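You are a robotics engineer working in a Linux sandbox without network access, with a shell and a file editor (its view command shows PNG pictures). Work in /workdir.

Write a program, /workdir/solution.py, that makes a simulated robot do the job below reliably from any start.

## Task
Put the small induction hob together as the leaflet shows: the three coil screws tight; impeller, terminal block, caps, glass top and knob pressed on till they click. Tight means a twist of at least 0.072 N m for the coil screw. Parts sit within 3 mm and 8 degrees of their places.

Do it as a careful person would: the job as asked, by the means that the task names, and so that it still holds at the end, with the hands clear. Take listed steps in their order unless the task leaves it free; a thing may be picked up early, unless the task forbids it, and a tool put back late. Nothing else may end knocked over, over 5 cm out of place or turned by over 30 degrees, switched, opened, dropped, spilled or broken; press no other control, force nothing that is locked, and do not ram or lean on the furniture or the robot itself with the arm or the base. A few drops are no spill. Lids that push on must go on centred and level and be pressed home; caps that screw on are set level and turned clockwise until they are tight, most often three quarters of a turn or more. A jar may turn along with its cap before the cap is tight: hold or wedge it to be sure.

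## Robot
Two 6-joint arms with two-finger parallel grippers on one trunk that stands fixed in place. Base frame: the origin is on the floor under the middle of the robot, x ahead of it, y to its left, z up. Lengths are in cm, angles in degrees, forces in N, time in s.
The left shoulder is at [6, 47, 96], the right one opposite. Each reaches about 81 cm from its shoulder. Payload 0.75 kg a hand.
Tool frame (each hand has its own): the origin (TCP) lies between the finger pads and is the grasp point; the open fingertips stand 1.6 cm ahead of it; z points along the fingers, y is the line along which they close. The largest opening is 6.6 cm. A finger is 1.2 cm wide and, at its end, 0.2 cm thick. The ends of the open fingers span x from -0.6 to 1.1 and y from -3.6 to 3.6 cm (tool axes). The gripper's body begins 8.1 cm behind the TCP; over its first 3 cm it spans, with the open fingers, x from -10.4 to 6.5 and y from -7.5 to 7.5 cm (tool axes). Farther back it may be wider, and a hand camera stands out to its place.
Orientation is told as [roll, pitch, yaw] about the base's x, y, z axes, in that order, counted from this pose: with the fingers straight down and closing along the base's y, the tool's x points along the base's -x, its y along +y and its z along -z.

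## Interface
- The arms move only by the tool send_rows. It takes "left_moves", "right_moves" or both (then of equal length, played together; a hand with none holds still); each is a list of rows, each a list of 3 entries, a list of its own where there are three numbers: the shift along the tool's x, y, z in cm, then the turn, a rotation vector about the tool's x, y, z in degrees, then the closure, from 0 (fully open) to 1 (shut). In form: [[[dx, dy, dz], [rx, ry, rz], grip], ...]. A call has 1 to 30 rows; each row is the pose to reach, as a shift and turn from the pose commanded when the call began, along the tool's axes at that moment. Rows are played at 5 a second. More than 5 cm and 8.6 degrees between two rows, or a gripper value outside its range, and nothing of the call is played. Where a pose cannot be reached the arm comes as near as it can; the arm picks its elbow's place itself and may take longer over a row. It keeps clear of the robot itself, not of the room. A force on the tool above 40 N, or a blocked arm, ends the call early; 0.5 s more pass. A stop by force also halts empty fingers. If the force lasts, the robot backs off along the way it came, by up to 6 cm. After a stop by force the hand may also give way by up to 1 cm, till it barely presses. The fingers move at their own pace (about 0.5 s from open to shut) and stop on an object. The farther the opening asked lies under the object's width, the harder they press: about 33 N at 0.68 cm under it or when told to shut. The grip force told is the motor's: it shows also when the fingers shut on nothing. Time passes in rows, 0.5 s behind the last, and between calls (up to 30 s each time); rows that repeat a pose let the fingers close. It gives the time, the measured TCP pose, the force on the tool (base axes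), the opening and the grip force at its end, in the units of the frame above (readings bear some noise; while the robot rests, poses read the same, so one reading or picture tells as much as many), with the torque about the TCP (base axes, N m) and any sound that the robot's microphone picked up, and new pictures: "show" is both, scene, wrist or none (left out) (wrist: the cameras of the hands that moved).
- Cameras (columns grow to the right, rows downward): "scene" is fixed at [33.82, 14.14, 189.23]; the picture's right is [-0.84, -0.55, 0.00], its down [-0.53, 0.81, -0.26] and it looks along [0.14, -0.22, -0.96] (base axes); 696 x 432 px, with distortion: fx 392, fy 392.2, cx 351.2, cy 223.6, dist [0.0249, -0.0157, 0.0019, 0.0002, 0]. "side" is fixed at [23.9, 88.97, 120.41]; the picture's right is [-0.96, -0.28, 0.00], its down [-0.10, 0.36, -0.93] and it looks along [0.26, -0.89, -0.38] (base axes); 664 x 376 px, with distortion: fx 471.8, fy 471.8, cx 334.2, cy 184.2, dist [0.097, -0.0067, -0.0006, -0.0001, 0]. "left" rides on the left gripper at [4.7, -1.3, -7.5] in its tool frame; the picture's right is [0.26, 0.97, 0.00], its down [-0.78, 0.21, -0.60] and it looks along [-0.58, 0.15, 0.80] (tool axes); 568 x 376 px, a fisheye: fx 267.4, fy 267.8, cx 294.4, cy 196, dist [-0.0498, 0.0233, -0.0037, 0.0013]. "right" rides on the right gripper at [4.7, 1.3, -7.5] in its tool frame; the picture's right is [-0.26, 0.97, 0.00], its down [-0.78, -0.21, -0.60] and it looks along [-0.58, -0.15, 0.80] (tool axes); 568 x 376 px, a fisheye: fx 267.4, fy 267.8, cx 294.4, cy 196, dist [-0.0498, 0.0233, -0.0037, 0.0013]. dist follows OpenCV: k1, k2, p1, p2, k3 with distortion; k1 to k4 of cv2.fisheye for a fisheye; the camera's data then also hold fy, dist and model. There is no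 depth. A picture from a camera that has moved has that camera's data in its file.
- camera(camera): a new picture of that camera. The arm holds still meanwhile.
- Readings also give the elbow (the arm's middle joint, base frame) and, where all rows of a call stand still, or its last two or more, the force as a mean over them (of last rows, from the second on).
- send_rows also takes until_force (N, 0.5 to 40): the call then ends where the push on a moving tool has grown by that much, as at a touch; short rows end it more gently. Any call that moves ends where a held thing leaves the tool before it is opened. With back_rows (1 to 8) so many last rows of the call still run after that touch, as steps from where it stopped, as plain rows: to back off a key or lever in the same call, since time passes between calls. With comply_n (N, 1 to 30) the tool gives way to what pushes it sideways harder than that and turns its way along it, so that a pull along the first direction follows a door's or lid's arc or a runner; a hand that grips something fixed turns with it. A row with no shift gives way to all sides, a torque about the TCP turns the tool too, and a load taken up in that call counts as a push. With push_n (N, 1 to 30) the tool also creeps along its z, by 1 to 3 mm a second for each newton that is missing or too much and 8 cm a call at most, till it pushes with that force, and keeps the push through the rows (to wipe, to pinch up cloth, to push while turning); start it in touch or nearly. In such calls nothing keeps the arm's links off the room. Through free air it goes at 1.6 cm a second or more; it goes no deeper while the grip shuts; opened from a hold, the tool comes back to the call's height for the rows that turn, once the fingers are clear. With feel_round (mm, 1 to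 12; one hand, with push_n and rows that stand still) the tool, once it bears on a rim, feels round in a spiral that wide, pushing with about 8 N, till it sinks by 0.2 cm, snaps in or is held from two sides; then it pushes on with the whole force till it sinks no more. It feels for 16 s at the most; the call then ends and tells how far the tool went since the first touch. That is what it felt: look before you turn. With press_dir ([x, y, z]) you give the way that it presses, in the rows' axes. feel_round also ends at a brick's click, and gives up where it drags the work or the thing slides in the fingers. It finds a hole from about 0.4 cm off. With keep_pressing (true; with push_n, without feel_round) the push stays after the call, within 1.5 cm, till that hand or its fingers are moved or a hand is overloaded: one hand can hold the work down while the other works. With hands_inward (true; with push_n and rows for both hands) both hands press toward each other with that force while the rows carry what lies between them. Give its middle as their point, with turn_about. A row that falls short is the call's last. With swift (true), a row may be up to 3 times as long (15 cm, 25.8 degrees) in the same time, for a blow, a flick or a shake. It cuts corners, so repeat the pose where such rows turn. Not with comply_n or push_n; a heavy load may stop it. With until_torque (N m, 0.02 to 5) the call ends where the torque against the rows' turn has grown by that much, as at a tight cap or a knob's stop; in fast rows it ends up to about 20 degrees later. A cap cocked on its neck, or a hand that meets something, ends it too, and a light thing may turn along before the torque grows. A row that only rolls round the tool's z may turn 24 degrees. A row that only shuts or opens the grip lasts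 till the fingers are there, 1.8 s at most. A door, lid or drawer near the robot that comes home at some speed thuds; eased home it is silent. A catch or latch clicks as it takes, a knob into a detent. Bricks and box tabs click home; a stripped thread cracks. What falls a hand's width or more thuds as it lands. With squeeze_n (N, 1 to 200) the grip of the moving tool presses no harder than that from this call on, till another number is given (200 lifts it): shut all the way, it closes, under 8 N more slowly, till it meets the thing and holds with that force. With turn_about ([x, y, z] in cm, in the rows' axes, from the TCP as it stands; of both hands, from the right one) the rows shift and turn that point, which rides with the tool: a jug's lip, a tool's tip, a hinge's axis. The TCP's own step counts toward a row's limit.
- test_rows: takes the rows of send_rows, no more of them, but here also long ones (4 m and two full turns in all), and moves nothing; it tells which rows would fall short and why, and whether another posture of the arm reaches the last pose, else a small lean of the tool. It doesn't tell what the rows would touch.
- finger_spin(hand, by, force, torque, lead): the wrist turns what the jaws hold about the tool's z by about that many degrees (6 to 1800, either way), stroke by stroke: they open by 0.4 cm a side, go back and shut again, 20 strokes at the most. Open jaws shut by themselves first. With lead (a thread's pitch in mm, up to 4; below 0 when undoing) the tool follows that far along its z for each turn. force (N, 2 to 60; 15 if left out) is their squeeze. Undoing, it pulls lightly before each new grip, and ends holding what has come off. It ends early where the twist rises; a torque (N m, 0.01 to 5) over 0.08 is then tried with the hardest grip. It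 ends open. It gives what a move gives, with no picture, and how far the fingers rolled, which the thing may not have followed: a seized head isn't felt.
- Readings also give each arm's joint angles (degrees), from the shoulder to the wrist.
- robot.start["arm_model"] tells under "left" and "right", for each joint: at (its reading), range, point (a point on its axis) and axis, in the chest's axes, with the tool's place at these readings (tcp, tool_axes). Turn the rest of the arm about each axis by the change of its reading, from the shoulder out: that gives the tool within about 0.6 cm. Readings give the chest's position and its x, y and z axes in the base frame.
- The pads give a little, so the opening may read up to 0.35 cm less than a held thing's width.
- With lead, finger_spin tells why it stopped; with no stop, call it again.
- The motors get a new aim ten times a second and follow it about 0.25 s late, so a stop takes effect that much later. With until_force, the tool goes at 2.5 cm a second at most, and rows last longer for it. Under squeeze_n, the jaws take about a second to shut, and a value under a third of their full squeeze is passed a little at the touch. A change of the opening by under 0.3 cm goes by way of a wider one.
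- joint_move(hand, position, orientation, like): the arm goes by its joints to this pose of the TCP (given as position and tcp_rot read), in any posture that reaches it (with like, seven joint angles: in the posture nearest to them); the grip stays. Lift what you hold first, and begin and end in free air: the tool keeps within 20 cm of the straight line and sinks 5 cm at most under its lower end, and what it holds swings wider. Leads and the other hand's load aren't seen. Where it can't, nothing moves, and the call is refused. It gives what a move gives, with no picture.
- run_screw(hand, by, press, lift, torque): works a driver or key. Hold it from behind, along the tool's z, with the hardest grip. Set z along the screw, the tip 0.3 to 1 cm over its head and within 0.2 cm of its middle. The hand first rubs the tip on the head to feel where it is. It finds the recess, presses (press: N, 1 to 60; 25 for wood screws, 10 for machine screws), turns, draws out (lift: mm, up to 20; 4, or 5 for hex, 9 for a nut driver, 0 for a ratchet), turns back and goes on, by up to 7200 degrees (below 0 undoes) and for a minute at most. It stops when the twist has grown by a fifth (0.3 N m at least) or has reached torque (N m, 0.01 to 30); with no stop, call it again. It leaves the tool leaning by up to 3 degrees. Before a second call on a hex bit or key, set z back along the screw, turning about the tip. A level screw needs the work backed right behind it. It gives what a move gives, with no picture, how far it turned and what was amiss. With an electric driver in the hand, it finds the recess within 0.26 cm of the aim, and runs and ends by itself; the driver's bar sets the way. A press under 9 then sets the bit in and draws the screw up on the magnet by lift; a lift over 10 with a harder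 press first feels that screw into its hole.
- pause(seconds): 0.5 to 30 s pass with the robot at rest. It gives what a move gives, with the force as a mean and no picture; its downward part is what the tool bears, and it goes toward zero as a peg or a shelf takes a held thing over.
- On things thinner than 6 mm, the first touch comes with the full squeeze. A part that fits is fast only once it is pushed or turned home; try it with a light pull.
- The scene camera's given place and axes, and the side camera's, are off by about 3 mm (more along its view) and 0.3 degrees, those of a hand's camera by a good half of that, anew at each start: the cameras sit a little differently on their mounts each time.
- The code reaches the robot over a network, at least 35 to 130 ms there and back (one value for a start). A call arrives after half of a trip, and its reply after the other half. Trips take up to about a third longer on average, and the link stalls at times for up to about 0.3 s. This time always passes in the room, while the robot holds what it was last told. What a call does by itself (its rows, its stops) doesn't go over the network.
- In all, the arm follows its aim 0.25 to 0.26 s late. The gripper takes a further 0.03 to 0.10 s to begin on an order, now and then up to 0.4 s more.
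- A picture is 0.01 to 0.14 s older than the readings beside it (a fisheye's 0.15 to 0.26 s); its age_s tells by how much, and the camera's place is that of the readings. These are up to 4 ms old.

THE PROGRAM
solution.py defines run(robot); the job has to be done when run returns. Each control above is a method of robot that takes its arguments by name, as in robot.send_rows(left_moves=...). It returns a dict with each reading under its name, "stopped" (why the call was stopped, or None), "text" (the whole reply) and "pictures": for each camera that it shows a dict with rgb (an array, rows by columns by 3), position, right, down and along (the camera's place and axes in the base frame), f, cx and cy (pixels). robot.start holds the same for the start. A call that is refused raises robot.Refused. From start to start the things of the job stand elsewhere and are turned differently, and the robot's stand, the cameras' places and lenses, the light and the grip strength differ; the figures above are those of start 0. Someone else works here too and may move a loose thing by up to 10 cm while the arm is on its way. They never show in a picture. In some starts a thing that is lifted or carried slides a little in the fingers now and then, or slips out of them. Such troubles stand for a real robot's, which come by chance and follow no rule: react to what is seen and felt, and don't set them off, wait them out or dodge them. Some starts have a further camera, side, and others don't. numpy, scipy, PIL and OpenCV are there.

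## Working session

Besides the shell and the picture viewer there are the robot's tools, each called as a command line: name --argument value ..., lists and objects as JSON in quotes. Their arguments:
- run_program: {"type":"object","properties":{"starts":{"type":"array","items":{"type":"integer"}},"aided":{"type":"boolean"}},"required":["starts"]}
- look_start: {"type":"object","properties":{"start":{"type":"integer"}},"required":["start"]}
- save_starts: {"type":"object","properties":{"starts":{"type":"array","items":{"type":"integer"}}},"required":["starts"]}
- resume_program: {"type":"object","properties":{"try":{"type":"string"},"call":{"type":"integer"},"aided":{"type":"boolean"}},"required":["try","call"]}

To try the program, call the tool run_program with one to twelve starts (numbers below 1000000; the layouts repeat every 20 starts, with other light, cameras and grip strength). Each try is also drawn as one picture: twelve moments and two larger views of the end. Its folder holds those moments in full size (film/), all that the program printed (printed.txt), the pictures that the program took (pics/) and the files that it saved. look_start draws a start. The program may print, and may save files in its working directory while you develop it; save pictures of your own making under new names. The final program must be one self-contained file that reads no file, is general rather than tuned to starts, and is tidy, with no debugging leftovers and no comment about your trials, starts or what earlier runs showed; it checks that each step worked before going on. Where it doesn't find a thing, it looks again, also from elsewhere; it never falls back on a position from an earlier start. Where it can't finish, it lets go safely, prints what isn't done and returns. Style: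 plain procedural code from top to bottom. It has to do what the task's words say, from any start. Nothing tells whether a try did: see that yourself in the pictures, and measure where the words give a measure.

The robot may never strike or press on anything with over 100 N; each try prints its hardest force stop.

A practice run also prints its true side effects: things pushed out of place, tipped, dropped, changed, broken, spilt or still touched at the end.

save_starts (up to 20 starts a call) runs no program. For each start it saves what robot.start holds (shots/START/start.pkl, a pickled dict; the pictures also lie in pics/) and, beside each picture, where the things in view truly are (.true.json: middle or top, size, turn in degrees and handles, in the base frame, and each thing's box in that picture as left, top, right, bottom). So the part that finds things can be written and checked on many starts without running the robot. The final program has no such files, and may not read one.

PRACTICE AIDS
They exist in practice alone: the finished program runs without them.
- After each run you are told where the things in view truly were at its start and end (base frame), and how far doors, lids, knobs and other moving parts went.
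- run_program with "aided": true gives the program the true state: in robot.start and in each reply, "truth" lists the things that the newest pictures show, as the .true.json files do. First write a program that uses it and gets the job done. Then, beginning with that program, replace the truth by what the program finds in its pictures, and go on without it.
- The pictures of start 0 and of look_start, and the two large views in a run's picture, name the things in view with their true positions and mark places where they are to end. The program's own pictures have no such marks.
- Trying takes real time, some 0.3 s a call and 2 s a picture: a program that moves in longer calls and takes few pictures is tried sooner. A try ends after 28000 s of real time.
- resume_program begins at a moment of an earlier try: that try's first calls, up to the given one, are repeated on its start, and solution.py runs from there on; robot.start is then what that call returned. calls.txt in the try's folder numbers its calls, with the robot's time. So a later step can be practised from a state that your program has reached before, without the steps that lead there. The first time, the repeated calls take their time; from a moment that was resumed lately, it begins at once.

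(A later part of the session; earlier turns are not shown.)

run_program --starts '[26,27,28,29,30,31,32,34,35,36]' --aided true

```text
start 26: the program ran to its end; ended at 961 s after 549 calls; force stops 0; side effects: none; picture: runs/057_start26/film.png
truly, at the start (base frame, cm): cooling fan frame middle [69.8, -41.5, 76.0], turned -90.0 degrees; green power module middle [49.8, -23.5, 77.1], turned -90.0 degrees; key and display strip middle [39.8, -1.5, 78.1], turned -90.0 degrees; touch key spring middle [52.8, -34.5, 76.0], turned -90.0 degrees; touch key spring middle [52.8, -39.0, 76.0], turned -90.0 degrees; air baffle middle [46.8, -41.5, 76.3], turned -90.0 degrees; induction coil middle [65.4, -25.5, 76.8], turned -90.0 degrees; sensor holder middle [52.8, -43.5, 75.9], turned -90.0 degrees; heat sensor middle [40.8, -32.5, 76.0], turned -90.0 degrees; fan impeller middle [60.3, -41.5, 75.9], turned -90.0 degrees; red retaining cap middle [39.8, 15.0, 75.8], turned -90.0 degrees; red retaining cap middle [39.8, 19.4, 75.8], turned -90.0 degrees; red retaining cap middle [39.8, 23.8, 75.8], turned -90.0 degrees; red retaining cap middle [39.8, 28.2, 75.8], turned -90.0 degrees; mains terminal block middle [46.8, -34.0, 76.0], turned -90.0 degrees; coil screw middle [40.8, -17.5, 75.8], turned -90.0 degrees
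truly, at the end (base frame, cm): cooling fan frame middle [57.1, -9.4, 77.2], turned -155.0 degrees; green power module middle [65.6, -1.1, 77.7], turned -155.0 degrees; key and display strip middle [39.8, -1.5, 78.1], turned -90.0 degrees; air baffle middle [54.2, -3.3, 77.5], turned -155.0 degrees; induction coil middle [65.4, -25.5, 76.8], turned -90.0 degrees; sensor holder middle [52.8, -43.5, 75.9], turned -90.0 degrees; heat sensor middle [40.8, -32.5, 76.0], turned -90.0 degrees; fan impeller middle [57.1, -9.4, 77.9], turned -20.0 degrees; red retaining cap middle [39.8, 15.0, 75.8], turned -90.0 degrees; red retaining cap middle [39.8, 19.4, 75.8], turned -90.0 degrees; red retaining cap middle [39.8, 23.8, 75.8], turned -90.0 degrees; red retaining cap middle [39.8, 28.2, 75.8], turned -90.0 degrees; mains terminal block middle [71.5, -6.1, 77.3], turned -155.0 degrees; glass hob top middle [59.0, 36.1, 76.5], turned -91.0 degrees; power knob middle [40.8, -39.0, 76.0], turned -90.0 degrees; hob job board middle [55.8, -1.5, 75.1], turned -90.0 degrees
Could not fit the terminal block: the fingers landed on the base.
Could not fit the key strip: no hold on the base.
Could not fit the key strip: no hold on the base.
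Could not fit the key strip: no hold on the base.
Could not fit the key strip: no hold on the base.
Could not fit the key strip: no hold on the base.

start 27: the program ran to its end; ended at 3807 s after 2502 calls; force stops 0; side effects: none; picture: runs/057_start27/film.png
truly, at the start (base frame, cm): cooling fan frame middle [69.8, -41.5, 76.0], turned -90.0 degrees; green power module middle [49.8, -23.5, 77.1], turned -90.0 degrees; key and display strip middle [39.8, -1.5, 78.1], turned -90.0 degrees; touch key spring middle [52.8, -34.5, 76.0], turned -90.0 degrees; touch key spring middle [52.8, -39.0, 76.0], turned -90.0 degrees; air baffle middle [46.8, -41.5, 76.3], turned -90.0 degrees; induction coil middle [65.4, -25.5, 76.8], turned -90.0 degrees; sensor holder middle [52.8, -43.5, 75.9], turned -90.0 degrees; heat sensor middle [40.8, -32.5, 76.0], turned -90.0 degrees; fan impeller middle [60.3, -41.5, 75.9], turned -90.0 degrees; red retaining cap middle [39.8, 15.0, 75.8], turned -90.0 degrees; red retaining cap middle [39.8, 19.4, 75.8], turned -90.0 degrees; red retaining cap middle [39.8, 23.8, 75.8], turned -90.0 degrees; red retaining cap middle [39.8, 28.2, 75.8], turned -90.0 degrees; mains terminal block middle [46.8, -34.0, 76.0], turned -90.0 degrees; coil screw middle [40.8, -17.5, 75.8], turned -90.0 degrees
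truly, at the end (base frame, cm): cooling fan frame middle [47.3, 17.4, 77.2], turned 92.0 degrees; green power module middle [51.7, 6.2, 77.6], turned 92.0 degrees; key and display strip middle [68.5, 10.7, 81.1], turned 92.0 degrees; touch key spring middle [68.7, 7.8, 80.2], turned 29.0 degrees; air baffle middle [54.0, 17.7, 77.5], turned 92.0 degrees; induction coil middle [53.2, 10.1, 79.4], turned 92.0 degrees; sensor holder middle [52.8, -43.5, 75.9], turned -90.0 degrees; heat sensor middle [40.9, -32.5, 76.0], turned -90.0 degrees; fan impeller middle [47.2, 17.4, 77.9], turned -134.0 degrees; red retaining cap middle [68.8, 3.0, 80.0], turned 108.0 degrees; red retaining cap middle [68.3, 18.4, 80.0], turned 61.0 degrees; red retaining cap middle [48.7, 11.9, 77.5], turned 1.0 degrees; red retaining cap middle [54.7, 0.7, 77.5], turned 13.0 degrees; mains terminal block middle [44.8, 2.8, 77.3], turned 92.0 degrees; coil screw middle [46.2, 9.9, 78.9], turned -29.0 degrees; glass hob top middle [59.2, 36.1, 76.5], turned -90.0 degrees
Could not fit the terminal block: the terminal block is not where it was.
Could not fit the key strip: the fingers landed on the base.
Could not tighten a screw: a screw does not get tight.
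Could not tighten a screw: a screw does not get tight.
Could not tighten a screw: a screw does not get tight.
Could not tighten a screw: the screwdriver has shifted in the hand.
Could not tighten a screw: the screwdriver has shifted in the hand.

start 28: the program ran to its end; ended at 1700 s after 1079 calls; force stops 0; side effects: none; picture: runs/057_start28/film.png
truly, at the start (base frame, cm): cooling fan frame middle [69.8, -41.5, 76.0], turned -90.0 degrees; green power module middle [49.8, -23.5, 77.1], turned -90.0 degrees; key and display strip middle [39.8, -1.5, 78.1], turned -90.0 degrees; touch key spring middle [52.8, -34.5, 76.0], turned -90.0 degrees; touch key spring middle [52.8, -39.0, 76.0], turned -90.0 degrees; air baffle middle [46.8, -41.5, 76.3], turned -90.0 degrees; induction coil middle [65.4, -25.5, 76.8], turned -90.0 degrees; sensor holder middle [52.8, -43.5, 75.9], turned -90.0 degrees; heat sensor middle [40.8, -32.5, 76.0], turned -90.0 degrees; fan impeller middle [60.3, -41.5, 75.9], turned -90.0 degrees; red retaining cap middle [39.8, 15.0, 75.8], turned -90.0 degrees; red retaining cap middle [39.8, 19.4, 75.8], turned -90.0 degrees; red retaining cap middle [39.8, 23.8, 75.8], turned -90.0 degrees; red retaining cap middle [39.8, 28.2, 75.8], turned -90.0 degrees; mains terminal block middle [46.8, -34.0, 76.0], turned -90.0 degrees; coil screw middle [40.8, -17.5, 75.8], turned -90.0 degrees
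truly, at the end (base frame, cm): cooling fan frame middle [48.0, 0.5, 77.2], turned 89.0 degrees; green power module middle [51.8, -10.8, 77.6], turned 89.0 degrees; key and display strip middle [68.9, -7.3, 81.1], turned 89.0 degrees; touch key spring middle [68.8, -12.8, 80.2], turned 29.0 degrees; touch key spring middle [68.8, -10.1, 80.2], turned 14.0 degrees; air baffle middle [54.7, 0.4, 77.5], turned 89.0 degrees; induction coil middle [53.5, -7.1, 79.4], turned 89.0 degrees; sensor holder middle [52.8, -43.5, 75.9], turned -90.0 degrees; heat sensor middle [40.8, -32.5, 76.0], turned -90.0 degrees; fan impeller middle [48.0, 0.5, 77.9], turned -154.0 degrees; red retaining cap middle [68.7, -15.0, 80.0], turned 104.0 degrees; red retaining cap middle [69.0, 0.4, 80.0], turned 59.0 degrees; red retaining cap middle [49.1, -5.2, 77.5], turned -1.0 degrees; red retaining cap middle [54.5, -16.6, 77.5], turned 14.0 degrees; mains terminal block middle [44.8, -14.0, 77.3], turned 89.0 degrees; coil screw middle [58.5, -14.1, 79.4], turned -17.0 degrees
Could not fit the impeller: the impeller is not where it was.
Could not fit the spring: the fingers missed the spring.
Could not fit the screw: there is no way to get the screw to its seat.
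Could not fit the screw: there is no way to get the screw to its seat.
Could not fit the screw: there is no way to get the screw to its seat.
Could not fit the screw: there is no way to get the screw to its seat.
Could not fit the screw: there is no way to get the screw to its seat.

start 29: the program ran to its end; ended at 2733 s after 1841 calls; force stops 0; side effects: none; picture: runs/057_start29/film.png
truly, at the start (base frame, cm): cooling fan frame middle [69.8, -41.5, 76.0], turned -90.0 degrees; green power module middle [49.8, -23.5, 77.1], turned -90.0 degrees; key and display strip middle [39.8, -1.5, 78.1], turned -90.0 degrees; touch key spring middle [52.8, -34.5, 76.0], turned -90.0 degrees; touch key spring middle [52.8, -39.0, 76.0], turned -90.0 degrees; air baffle middle [46.8, -41.5, 76.3], turned -90.0 degrees; induction coil middle [65.4, -25.5, 76.8], turned -90.0 degrees; sensor holder middle [52.8, -43.5, 75.9], turned -90.0 degrees; heat sensor middle [40.8, -32.5, 76.0], turned -90.0 degrees; fan impeller middle [60.3, -41.5, 75.9], turned -90.0 degrees; red retaining cap middle [39.8, 15.0, 75.8], turned -90.0 degrees; red retaining cap middle [39.8, 19.4, 75.8], turned -90.0 degrees; red retaining cap middle [39.8, 23.8, 75.8], turned -90.0 degrees; red retaining cap middle [39.8, 28.2, 75.8], turned -90.0 degrees; mains terminal block middle [46.8, -34.0, 76.0], turned -90.0 degrees; coil screw middle [40.8, -17.5, 75.8], turned -90.0 degrees
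truly, at the end (base frame, cm): cooling fan frame middle [66.3, -11.6, 77.2], turned -87.0 degrees; green power module middle [61.7, -0.5, 77.6], turned -87.0 degrees; key and display strip middle [44.9, -5.2, 81.1], turned -87.0 degrees; touch key spring middle [44.8, -2.3, 80.2], turned -147.0 degrees; air baffle middle [59.6, -12.0, 77.5], turned -87.0 degrees; induction coil middle [60.2, -4.5, 79.4], turned -87.0 degrees; sensor holder middle [59.2, -4.5, 79.9], turned -134.0 degrees; heat sensor middle [59.1, -4.4, 80.6], turned -163.0 degrees; fan impeller middle [66.3, -11.6, 77.9], turned 48.0 degrees; red retaining cap middle [44.5, 2.5, 80.0], turned -72.0 degrees; red retaining cap middle [45.3, -12.9, 80.0], turned -116.0 degrees; red retaining cap middle [64.8, -6.1, 77.5], turned 178.0 degrees; red retaining cap middle [58.6, 5.0, 77.5], turned -164.0 degrees; mains terminal block middle [68.5, 3.0, 77.3], turned -87.0 degrees; glass hob top middle [56.7, -4.6, 80.6], turned -87.0 degrees; power knob middle [45.2, -10.0, 82.7], turned -88.0 degrees
Could not fit the sensor holder: the sensor holder is not where it was.
DONE

start 30: the program ran to its end; ended at 512 s after 250 calls; force stops 0; side effects: none; picture: runs/057_start30/film.png
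truly, at the start (base frame, cm): cooling fan frame middle [69.8, -41.5, 76.0], turned -90.0 degrees; green power module middle [49.8, -23.5, 77.1], turned -90.0 degrees; key and display strip middle [39.8, -1.5, 78.1], turned -90.0 degrees; touch key spring middle [52.8, -34.5, 76.0], turned -90.0 degrees; touch key spring middle [52.8, -39.0, 76.0], turned -90.0 degrees; air baffle middle [46.8, -41.5, 76.3], turned -90.0 degrees; induction coil middle [65.4, -25.5, 76.8], turned -90.0 degrees; sensor holder middle [52.8, -43.5, 75.9], turned -90.0 degrees; heat sensor middle [40.8, -32.5, 76.0], turned -90.0 degrees; fan impeller middle [60.3, -41.5, 75.9], turned -90.0 degrees; red retaining cap middle [39.8, 15.0, 75.8], turned -90.0 degrees; red retaining cap middle [39.8, 19.4, 75.8], turned -90.0 degrees; red retaining cap middle [39.8, 23.8, 75.8], turned -90.0 degrees; red retaining cap middle [39.8, 28.2, 75.8], turned -90.0 degrees; mains terminal block middle [46.8, -34.0, 76.0], turned -90.0 degrees; coil screw middle [40.8, -17.5, 75.8], turned -90.0 degrees
truly, at the end (base frame, cm): cooling fan frame middle [69.8, -41.5, 76.0], turned -90.0 degrees; green power module middle [49.8, -23.5, 77.1], turned -90.0 degrees; key and display strip middle [39.8, -1.5, 78.1], turned -90.0 degrees; touch key spring middle [52.8, -34.5, 76.0], turned -90.0 degrees; touch key spring middle [52.8, -39.0, 76.0], turned -90.0 degrees; air baffle middle [46.8, -41.5, 76.3], turned -90.0 degrees; induction coil middle [65.4, -25.5, 76.8], turned -90.0 degrees; sensor holder middle [52.8, -43.5, 75.9], turned -90.0 degrees; heat sensor middle [40.8, -32.5, 76.0], turned -90.0 degrees; fan impeller middle [60.3, -41.5, 75.9], turned -90.0 degrees; red retaining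 cap middle [39.8, 15.0, 75.8], turned -90.0 degrees; red retaining cap middle [39.8, 19.4, 75.8], turned -90.0 degrees; red retaining cap middle [39.8, 23.8, 75.8], turned -90.0 degrees; red retaining cap middle [39.8, 28.2, 75.8], turned -90.0 degrees; mains terminal block middle [46.8, -34.0, 76.0], turned -90.0 degrees; glass hob top middle [59.0, 34.9, 76.5], turned -91.0 degrees
Could not fit the terminal block: no hold on the base.
Could not fit the terminal block: no hold on the base.
Could not fit the terminal block: no hold on the base.
Could not fit the terminal block: no hold on the base.
Could not fit the terminal block: no hold on the base.

start 31: the program ran to its end; ended at 2198 s after 1470 calls; force stops 0; side effects: none; picture: runs/057_start31/film.png
truly, at the start (base frame, cm): cooling fan frame middle [69.8, -41.5, 76.0], turned -90.0 degrees; green power module middle [49.8, -23.5, 77.1], turned -90.0 degrees; key and display strip middle [39.8, -1.5, 78.1], turned -90.0 degrees; touch key spring middle [52.8, -34.5, 76.0], turned -90.0 degrees; touch key spring middle [52.8, -39.0, 76.0], turned -90.0 degrees; air baffle middle [46.8, -41.5, 76.3], turned -90.0 degrees; induction coil middle [65.4, -25.5, 76.8], turned -90.0 degrees; sensor holder middle [52.8, -43.5, 75.9], turned -90.0 degrees; heat sensor middle [40.8, -32.5, 76.0], turned -90.0 degrees; fan impeller middle [60.3, -41.5, 75.9], turned -90.0 degrees; red retaining cap middle [39.8, 15.0, 75.8], turned -90.0 degrees; red retaining cap middle [39.8, 19.4, 75.8], turned -90.0 degrees; red retaining cap middle [39.8, 23.8, 75.8], turned -90.0 degrees; red retaining cap middle [39.8, 28.2, 75.8], turned -90.0 degrees; mains terminal block middle [46.8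, -34.0, 76.0], turned -90.0 degrees; glass hob top middle [59.0, 27.5, 76.5], turned -90.0 degrees
truly, at the end (base frame, cm): cooling fan frame middle [47.3, 15.7, 77.2], turned 91.0 degrees; green power module middle [51.5, 4.4, 77.6], turned 91.0 degrees; key and display strip middle [68.4, 8.5, 81.1], turned 91.0 degrees; touch key spring middle [68.4, 3.0, 80.2], turned 21.0 degrees; touch key spring middle [68.4, 5.6, 80.2], turned 32.0 degrees; air baffle middle [54.0, 15.8, 77.5], turned 91.0 degrees; induction coil middle [53.1, 8.3, 79.4], turned 91.0 degrees; sensor holder middle [52.8, -43.5, 75.9], turned -90.0 degrees; heat sensor middle [40.8, -32.5, 76.0], turned -90.0 degrees; fan impeller middle [47.3, 15.7, 77.9], turned -134.0 degrees; red retaining cap middle [68.6, 0.8, 80.0], turned 107.0 degrees; red retaining cap middle [68.3, 16.2, 80.0], turned 59.0 degrees; red retaining cap middle [48.6, 10.1, 77.5], turned -1.0 degrees; red retaining cap middle [54.4, -1.2, 77.5], turned 14.0 degrees; mains terminal block middle [44.5, 1.2, 77.3], turned 91.0 degrees; coil screw middle [58.2, 1.4, 79.4], turned 2.0 degrees
Could not fit the fan frame: the fan frame is not where it was.
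Could not tighten a screw: the fingers landed on the base.
Could not tighten a screw: the fingers landed on the base.
Could not tighten a screw: the fingers landed on the base.
Could not tighten a screw: the fingers landed on the base.
Could not tighten a screw: the fingers landed on the base.
Could not tighten a screw: the fingers landed on the base.

start 32: the program ran to its end; ended at 3185 s after 2031 calls; force stops 0; side effects: none; picture: runs/057_start32/film.png
truly, at the start (base frame, cm): cooling fan frame middle [69.8, -41.5, 76.0], turned -90.0 degrees; green power module middle [49.8, -23.5, 77.1], turned -90.0 degrees; key and display strip middle [39.8, -1.5, 78.1], turned -90.0 degrees; touch key spring middle [52.8, -34.5, 76.0], turned -90.0 degrees; touch key spring middle [52.8, -39.0, 76.0], turned -90.0 degrees; air baffle middle [46.8, -41.5, 76.3], turned -90.0 degrees; induction coil middle [65.4, -25.5, 76.8], turned -90.0 degrees; sensor holder middle [52.8, -43.5, 75.9], turned -90.0 degrees; heat sensor middle [40.8, -32.5, 76.0], turned -90.0 degrees; fan impeller middle [60.3, -41.5, 75.9], turned -90.0 degrees; red retaining cap middle [39.8, 15.0, 75.8], turned -90.0 degrees; red retaining cap middle [39.8, 19.4, 75.8], turned -90.0 degrees; red retaining cap middle [39.8, 23.8, 75.8], turned -90.0 degrees; red retaining cap middle [39.8, 28.2, 75.8], turned -90.0 degrees; mains terminal block middle [46.8, -34.0, 76.0], turned -90.0 degrees; coil screw middle [40.8, -17.5, 75.8], turned -90.0 degrees
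truly, at the end (base frame, cm): cooling fan frame middle [66.4, -11.6, 77.2], turned -87.0 degrees; green power module middle [61.8, -0.6, 77.6], turned -87.0 degrees; key and display strip middle [45.0, -5.3, 81.1], turned -87.0 degrees; touch key spring middle [44.7, 0.2, 80.2], turned -168.0 degrees; touch key spring middle [44.9, -2.4, 80.2], turned -164.0 degrees; air baffle middle [59.7, -12.0, 77.5], turned -87.0 degrees; induction coil middle [60.3, -4.5, 79.4], turned -87.0 degrees; sensor holder middle [59.3, -4.5, 79.9], turned -155.0 degrees; heat sensor middle [59.3, -4.5, 80.6], turned -146.0 degrees; fan impeller middle [66.4, -11.6, 77.9], turned 48.0 degrees; red retaining cap middle [44.6, 2.4, 80.0], turned -72.0 degrees; red retaining cap middle [45.4, -13.0, 80.0], turned -116.0 degrees; red retaining cap middle [64.9, -6.2, 77.5], turned 176.0 degrees; red retaining cap middle [58.7, 4.9, 77.5], turned -162.0 degrees; mains terminal block middle [68.6, 3.0, 77.3], turned -87.0 degrees; glass hob top middle [56.8, -4.7, 80.6], turned -87.0 degrees
Could not fit the fan frame: the fingers landed on the fan frame.
Could not fit the coil: stopped in row 7 (right hand): the held thing left the tool; the commanded pose is now the measured one.
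Could not fit the screw: the fingers landed on the base.
Could not fit the screw: the fingers landed on the base.
Could not tighten a screw: the screwdriver has shifted in the hand.
DONE

start 34: the program ran to its end; ended at 463 s after 227 calls; force stops 0; side effects: none; picture: runs/057_start34/film.png
truly, at the start (base frame, cm): cooling fan frame middle [69.8, -41.5, 76.0], turned -90.0 degrees; green power module middle [49.8, -23.5, 77.1], turned -90.0 degrees; key and display strip middle [39.8, -1.5, 78.1], turned -90.0 degrees; touch key spring middle [52.8, -34.5, 76.0], turned -90.0 degrees; touch key spring middle [52.8, -39.0, 76.0], turned -90.0 degrees; air baffle middle [46.8, -41.5, 76.3], turned -90.0 degrees; induction coil middle [65.4, -25.5, 76.8], turned -90.0 degrees; sensor holder middle [52.8, -43.5, 75.9], turned -90.0 degrees; heat sensor middle [40.8, -32.5, 76.0], turned -90.0 degrees; fan impeller middle [60.3, -41.5, 75.9], turned -90.0 degrees; red retaining cap middle [39.8, 15.0, 75.8], turned -90.0 degrees; red retaining cap middle [39.8, 19.4, 75.8], turned -90.0 degrees; red retaining cap middle [39.8, 23.8, 75.8], turned -90.0 degrees; red retaining cap middle [39.8, 28.2, 75.8], turned -90.0 degrees; mains terminal block middle [46.8, -34.0, 76.0], turned -90.0 degrees; coil screw middle [40.8, -17.5, 75.8], turned -90.0 degrees
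truly, at the end (base frame, cm): cooling fan frame middle [69.8, -41.5, 76.0], turned -90.0 degrees; green power module middle [49.8, -23.5, 77.1], turned -90.0 degrees; key and display strip middle [39.8, -1.5, 78.1], turned -90.0 degrees; touch key spring middle [52.8, -39.0, 76.0], turned -90.0 degrees; air baffle middle [46.8, -41.5, 76.3], turned -90.0 degrees; induction coil middle [65.4, -25.5, 76.8], turned -90.0 degrees; sensor holder middle [52.8, -43.5, 75.9], turned -90.0 degrees; heat sensor middle [40.8, -32.5, 76.0], turned -90.0 degrees; fan impeller middle [60.3, -41.5, 75.9], turned -90.0 degrees; red retaining cap middle [39.8, 15.0, 75.8], turned -90.0 degrees; red retaining cap middle [39.8, 19.4, 75.8], turned -90.0 degrees; red retaining cap middle [39.8, 23.8, 75.8], turned -90.0 degrees; red retaining cap middle [39.8, 28.2, 75.8], turned -90.0 degrees; mains terminal block middle [46.8, -34.0, 76.0], turned -90.0 degrees; glass hob top middle [59.2, 35.7, 76.5], turned -90.0 degrees; power knob middle [40.8, -39.0, 76.0], turned -90.0 degrees
Could not fit the terminal block: no hold on the base.
Could not fit the terminal block: no hold on the base.
Could not fit the terminal block: no hold on the base.
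Could not fit the terminal block: no hold on the base.
Could not fit the terminal block: no hold on the base.

start 35: the program ran to its end; ended at 2501 s after 1719 calls; force stops 0; side effects: none; picture: runs/057_start35/film.png
truly, at the start (base frame, cm): cooling fan frame middle [69.8, -41.5, 76.0], turned -90.0 degrees; green power module middle [49.8, -23.5, 77.1], turned -90.0 degrees; key and display strip middle [39.8, -1.5, 78.1], turned -90.0 degrees; touch key spring middle [52.8, -34.5, 76.0], turned -90.0 degrees; touch key spring middle [52.8, -39.0, 76.0], turned -90.0 degrees; air baffle middle [46.8, -41.5, 76.3], turned -90.0 degrees; induction coil middle [65.4, -25.5, 76.8], turned -90.0 degrees; sensor holder middle [52.8, -43.5, 75.9], turned -90.0 degrees; heat sensor middle [40.8, -32.5, 76.0], turned -90.0 degrees; fan impeller middle [60.3, -41.5, 75.9], turned -90.0 degrees; red retaining cap middle [39.8, 15.0, 75.8], turned -90.0 degrees; red retaining cap middle [39.8, 19.4, 75.8], turned -90.0 degrees; red retaining cap middle [39.8, 23.8, 75.8], turned -90.0 degrees; red retaining cap middle [39.8, 28.2, 75.8], turned -90.0 degrees; mains terminal block middle [46.8, -34.0, 76.0], turned -90.0 degrees; coil screw middle [40.8, -17.5, 75.8], turned -90.0 degrees
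truly, at the end (base frame, cm): cooling fan frame middle [66.3, -11.5, 77.2], turned -87.0 degrees; green power module middle [61.8, -0.4, 77.6], turned -87.0 degrees; key and display strip middle [45.0, -5.0, 81.1], turned -87.0 degrees; touch key spring middle [44.8, -2.1, 80.2], turned -145.0 degrees; air baffle middle [59.6, -11.8, 77.5], turned -87.0 degrees; induction coil middle [60.3, -4.3, 79.4], turned -87.0 degrees; sensor holder middle [59.3, -4.3, 79.9], turned -134.0 degrees; fan impeller middle [66.3, -11.5, 77.9], turned 48.0 degrees; red retaining cap middle [44.6, 2.7, 80.0], turned -72.0 degrees; red retaining cap middle [45.3, -12.7, 80.0], turned -117.0 degrees; red retaining cap middle [64.8, -6.0, 77.5], turned -180.0 degrees; red retaining cap middle [58.7, 5.1, 77.5], turned -163.0 degrees; mains terminal block middle [68.6, 3.1, 77.3], turned -87.0 degrees; glass hob top middle [56.8, -4.5, 80.6], turned -88.0 degrees; power knob middle [45.2, -9.8, 82.7], turned -87.0 degrees; stubby screwdriver middle [40.1, 36.9, 76.8], turned -92.0 degrees
DONE

start 36: the program ran to its end; ended at 3071 s after 1935 calls; force stops 3, the hardest at 40 N; side effects: hob board is still touched; picture: runs/057_start36/film.png
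truly, at the start (base frame, cm): cooling fan frame middle [69.8, -41.5, 76.0], turned -90.0 degrees; green power module middle [49.8, -23.5, 77.1], turned -90.0 degrees; key and display strip middle [39.8, -1.5, 78.1], turned -90.0 degrees; touch key spring middle [52.8, -34.5, 76.0], turned -90.0 degrees; touch key spring middle [52.8, -39.0, 76.0], turned -90.0 degrees; air baffle middle [46.8, -41.5, 76.3], turned -90.0 degrees; induction coil middle [65.4, -25.5, 76.8], turned -90.0 degrees; sensor holder middle [52.8, -43.5, 75.9], turned -90.0 degrees; heat sensor middle [40.8, -32.5, 76.0], turned -90.0 degrees; fan impeller middle [60.3, -41.5, 75.9], turned -90.0 degrees; red retaining cap middle [39.8, 15.0, 75.8], turned -90.0 degrees; red retaining cap middle [39.8, 19.4, 75.8], turned -90.0 degrees; red retaining cap middle [39.8, 23.8, 75.8], turned -90.0 degrees; red retaining cap middle [39.8, 28.2, 75.8], turned -90.0 degrees; mains terminal block middle [46.8, -34.0, 76.0], turned -90.0 degrees; coil screw middle [40.8, -17.5, 75.8], turned -90.0 degrees
truly, at the end (base frame, cm): cooling fan frame middle [62.2, 4.8, 77.2], turned -1.0 degrees; green power module middle [50.8, 1.0, 77.6], turned -1.0 degrees; key and display strip middle [54.4, -16.1, 81.1], turned -1.0 degrees; touch key spring middle [49.0, -16.0, 80.2], turned -64.0 degrees; touch key spring middle [51.6, -16.0, 80.2], turned -61.0 degrees; air baffle middle [62.1, -1.9, 77.5], turned -1.0 degrees; induction coil middle [54.5, -0.8, 79.4], turned -1.0 degrees; sensor holder middle [54.5, -1.9, 79.9], turned -45.0 degrees; heat sensor middle [41.0, -32.5, 76.0], turned -91.0 degrees; fan impeller middle [62.1, 4.9, 77.9], turned 134.0 degrees; red retaining cap middle [46.7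, -16.0, 80.0], turned 14.0 degrees; red retaining cap middle [62.0, -16.2, 80.0], turned -31.0 degrees; red retaining cap middle [56.5, 3.7, 77.5], turned -92.0 degrees; red retaining cap middle [45.0, -1.8, 77.5], turned -80.0 degrees; mains terminal block middle [47.7, 8.0, 77.3], turned -1.0 degrees; coil screw middle [54.6, 6.2, 78.9], turned -117.0 degrees
Could not fit the terminal block: the fingers landed on the base.
Could not fit the screw: the fingers landed on the base.
Could not fit the screw: the fingers landed on the base.
Could not fit the screw: the screw is not seen in the hand.
Could not fit the sensor holder: the sensor holder has slid in the fingers.
Could not fit the sensor holder: the sensor holder has slid in the fingers.
Could not fit the heat sensor: the fingers missed the heat sensor.
Could not fit the heat sensor: stopped in row 1 (right hand): the force on the tool passed its limit at 40 N (the readings are from after the stop); the commanded pose is now the measured one.
Could not fit the heat sensor: stopped in row 2 (right hand): the force on the tool passed its limit at 40 N (the readings are from after the stop); the commanded pose is now the measured one.
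Could not fit the heat sensor: stopped in row 2 (right hand): the force on the tool passed its limit at 40 N (the readings are from after the stop); the commanded pose is now the measured one.
Could not fit the heat sensor: the fingers missed the heat sensor.
```

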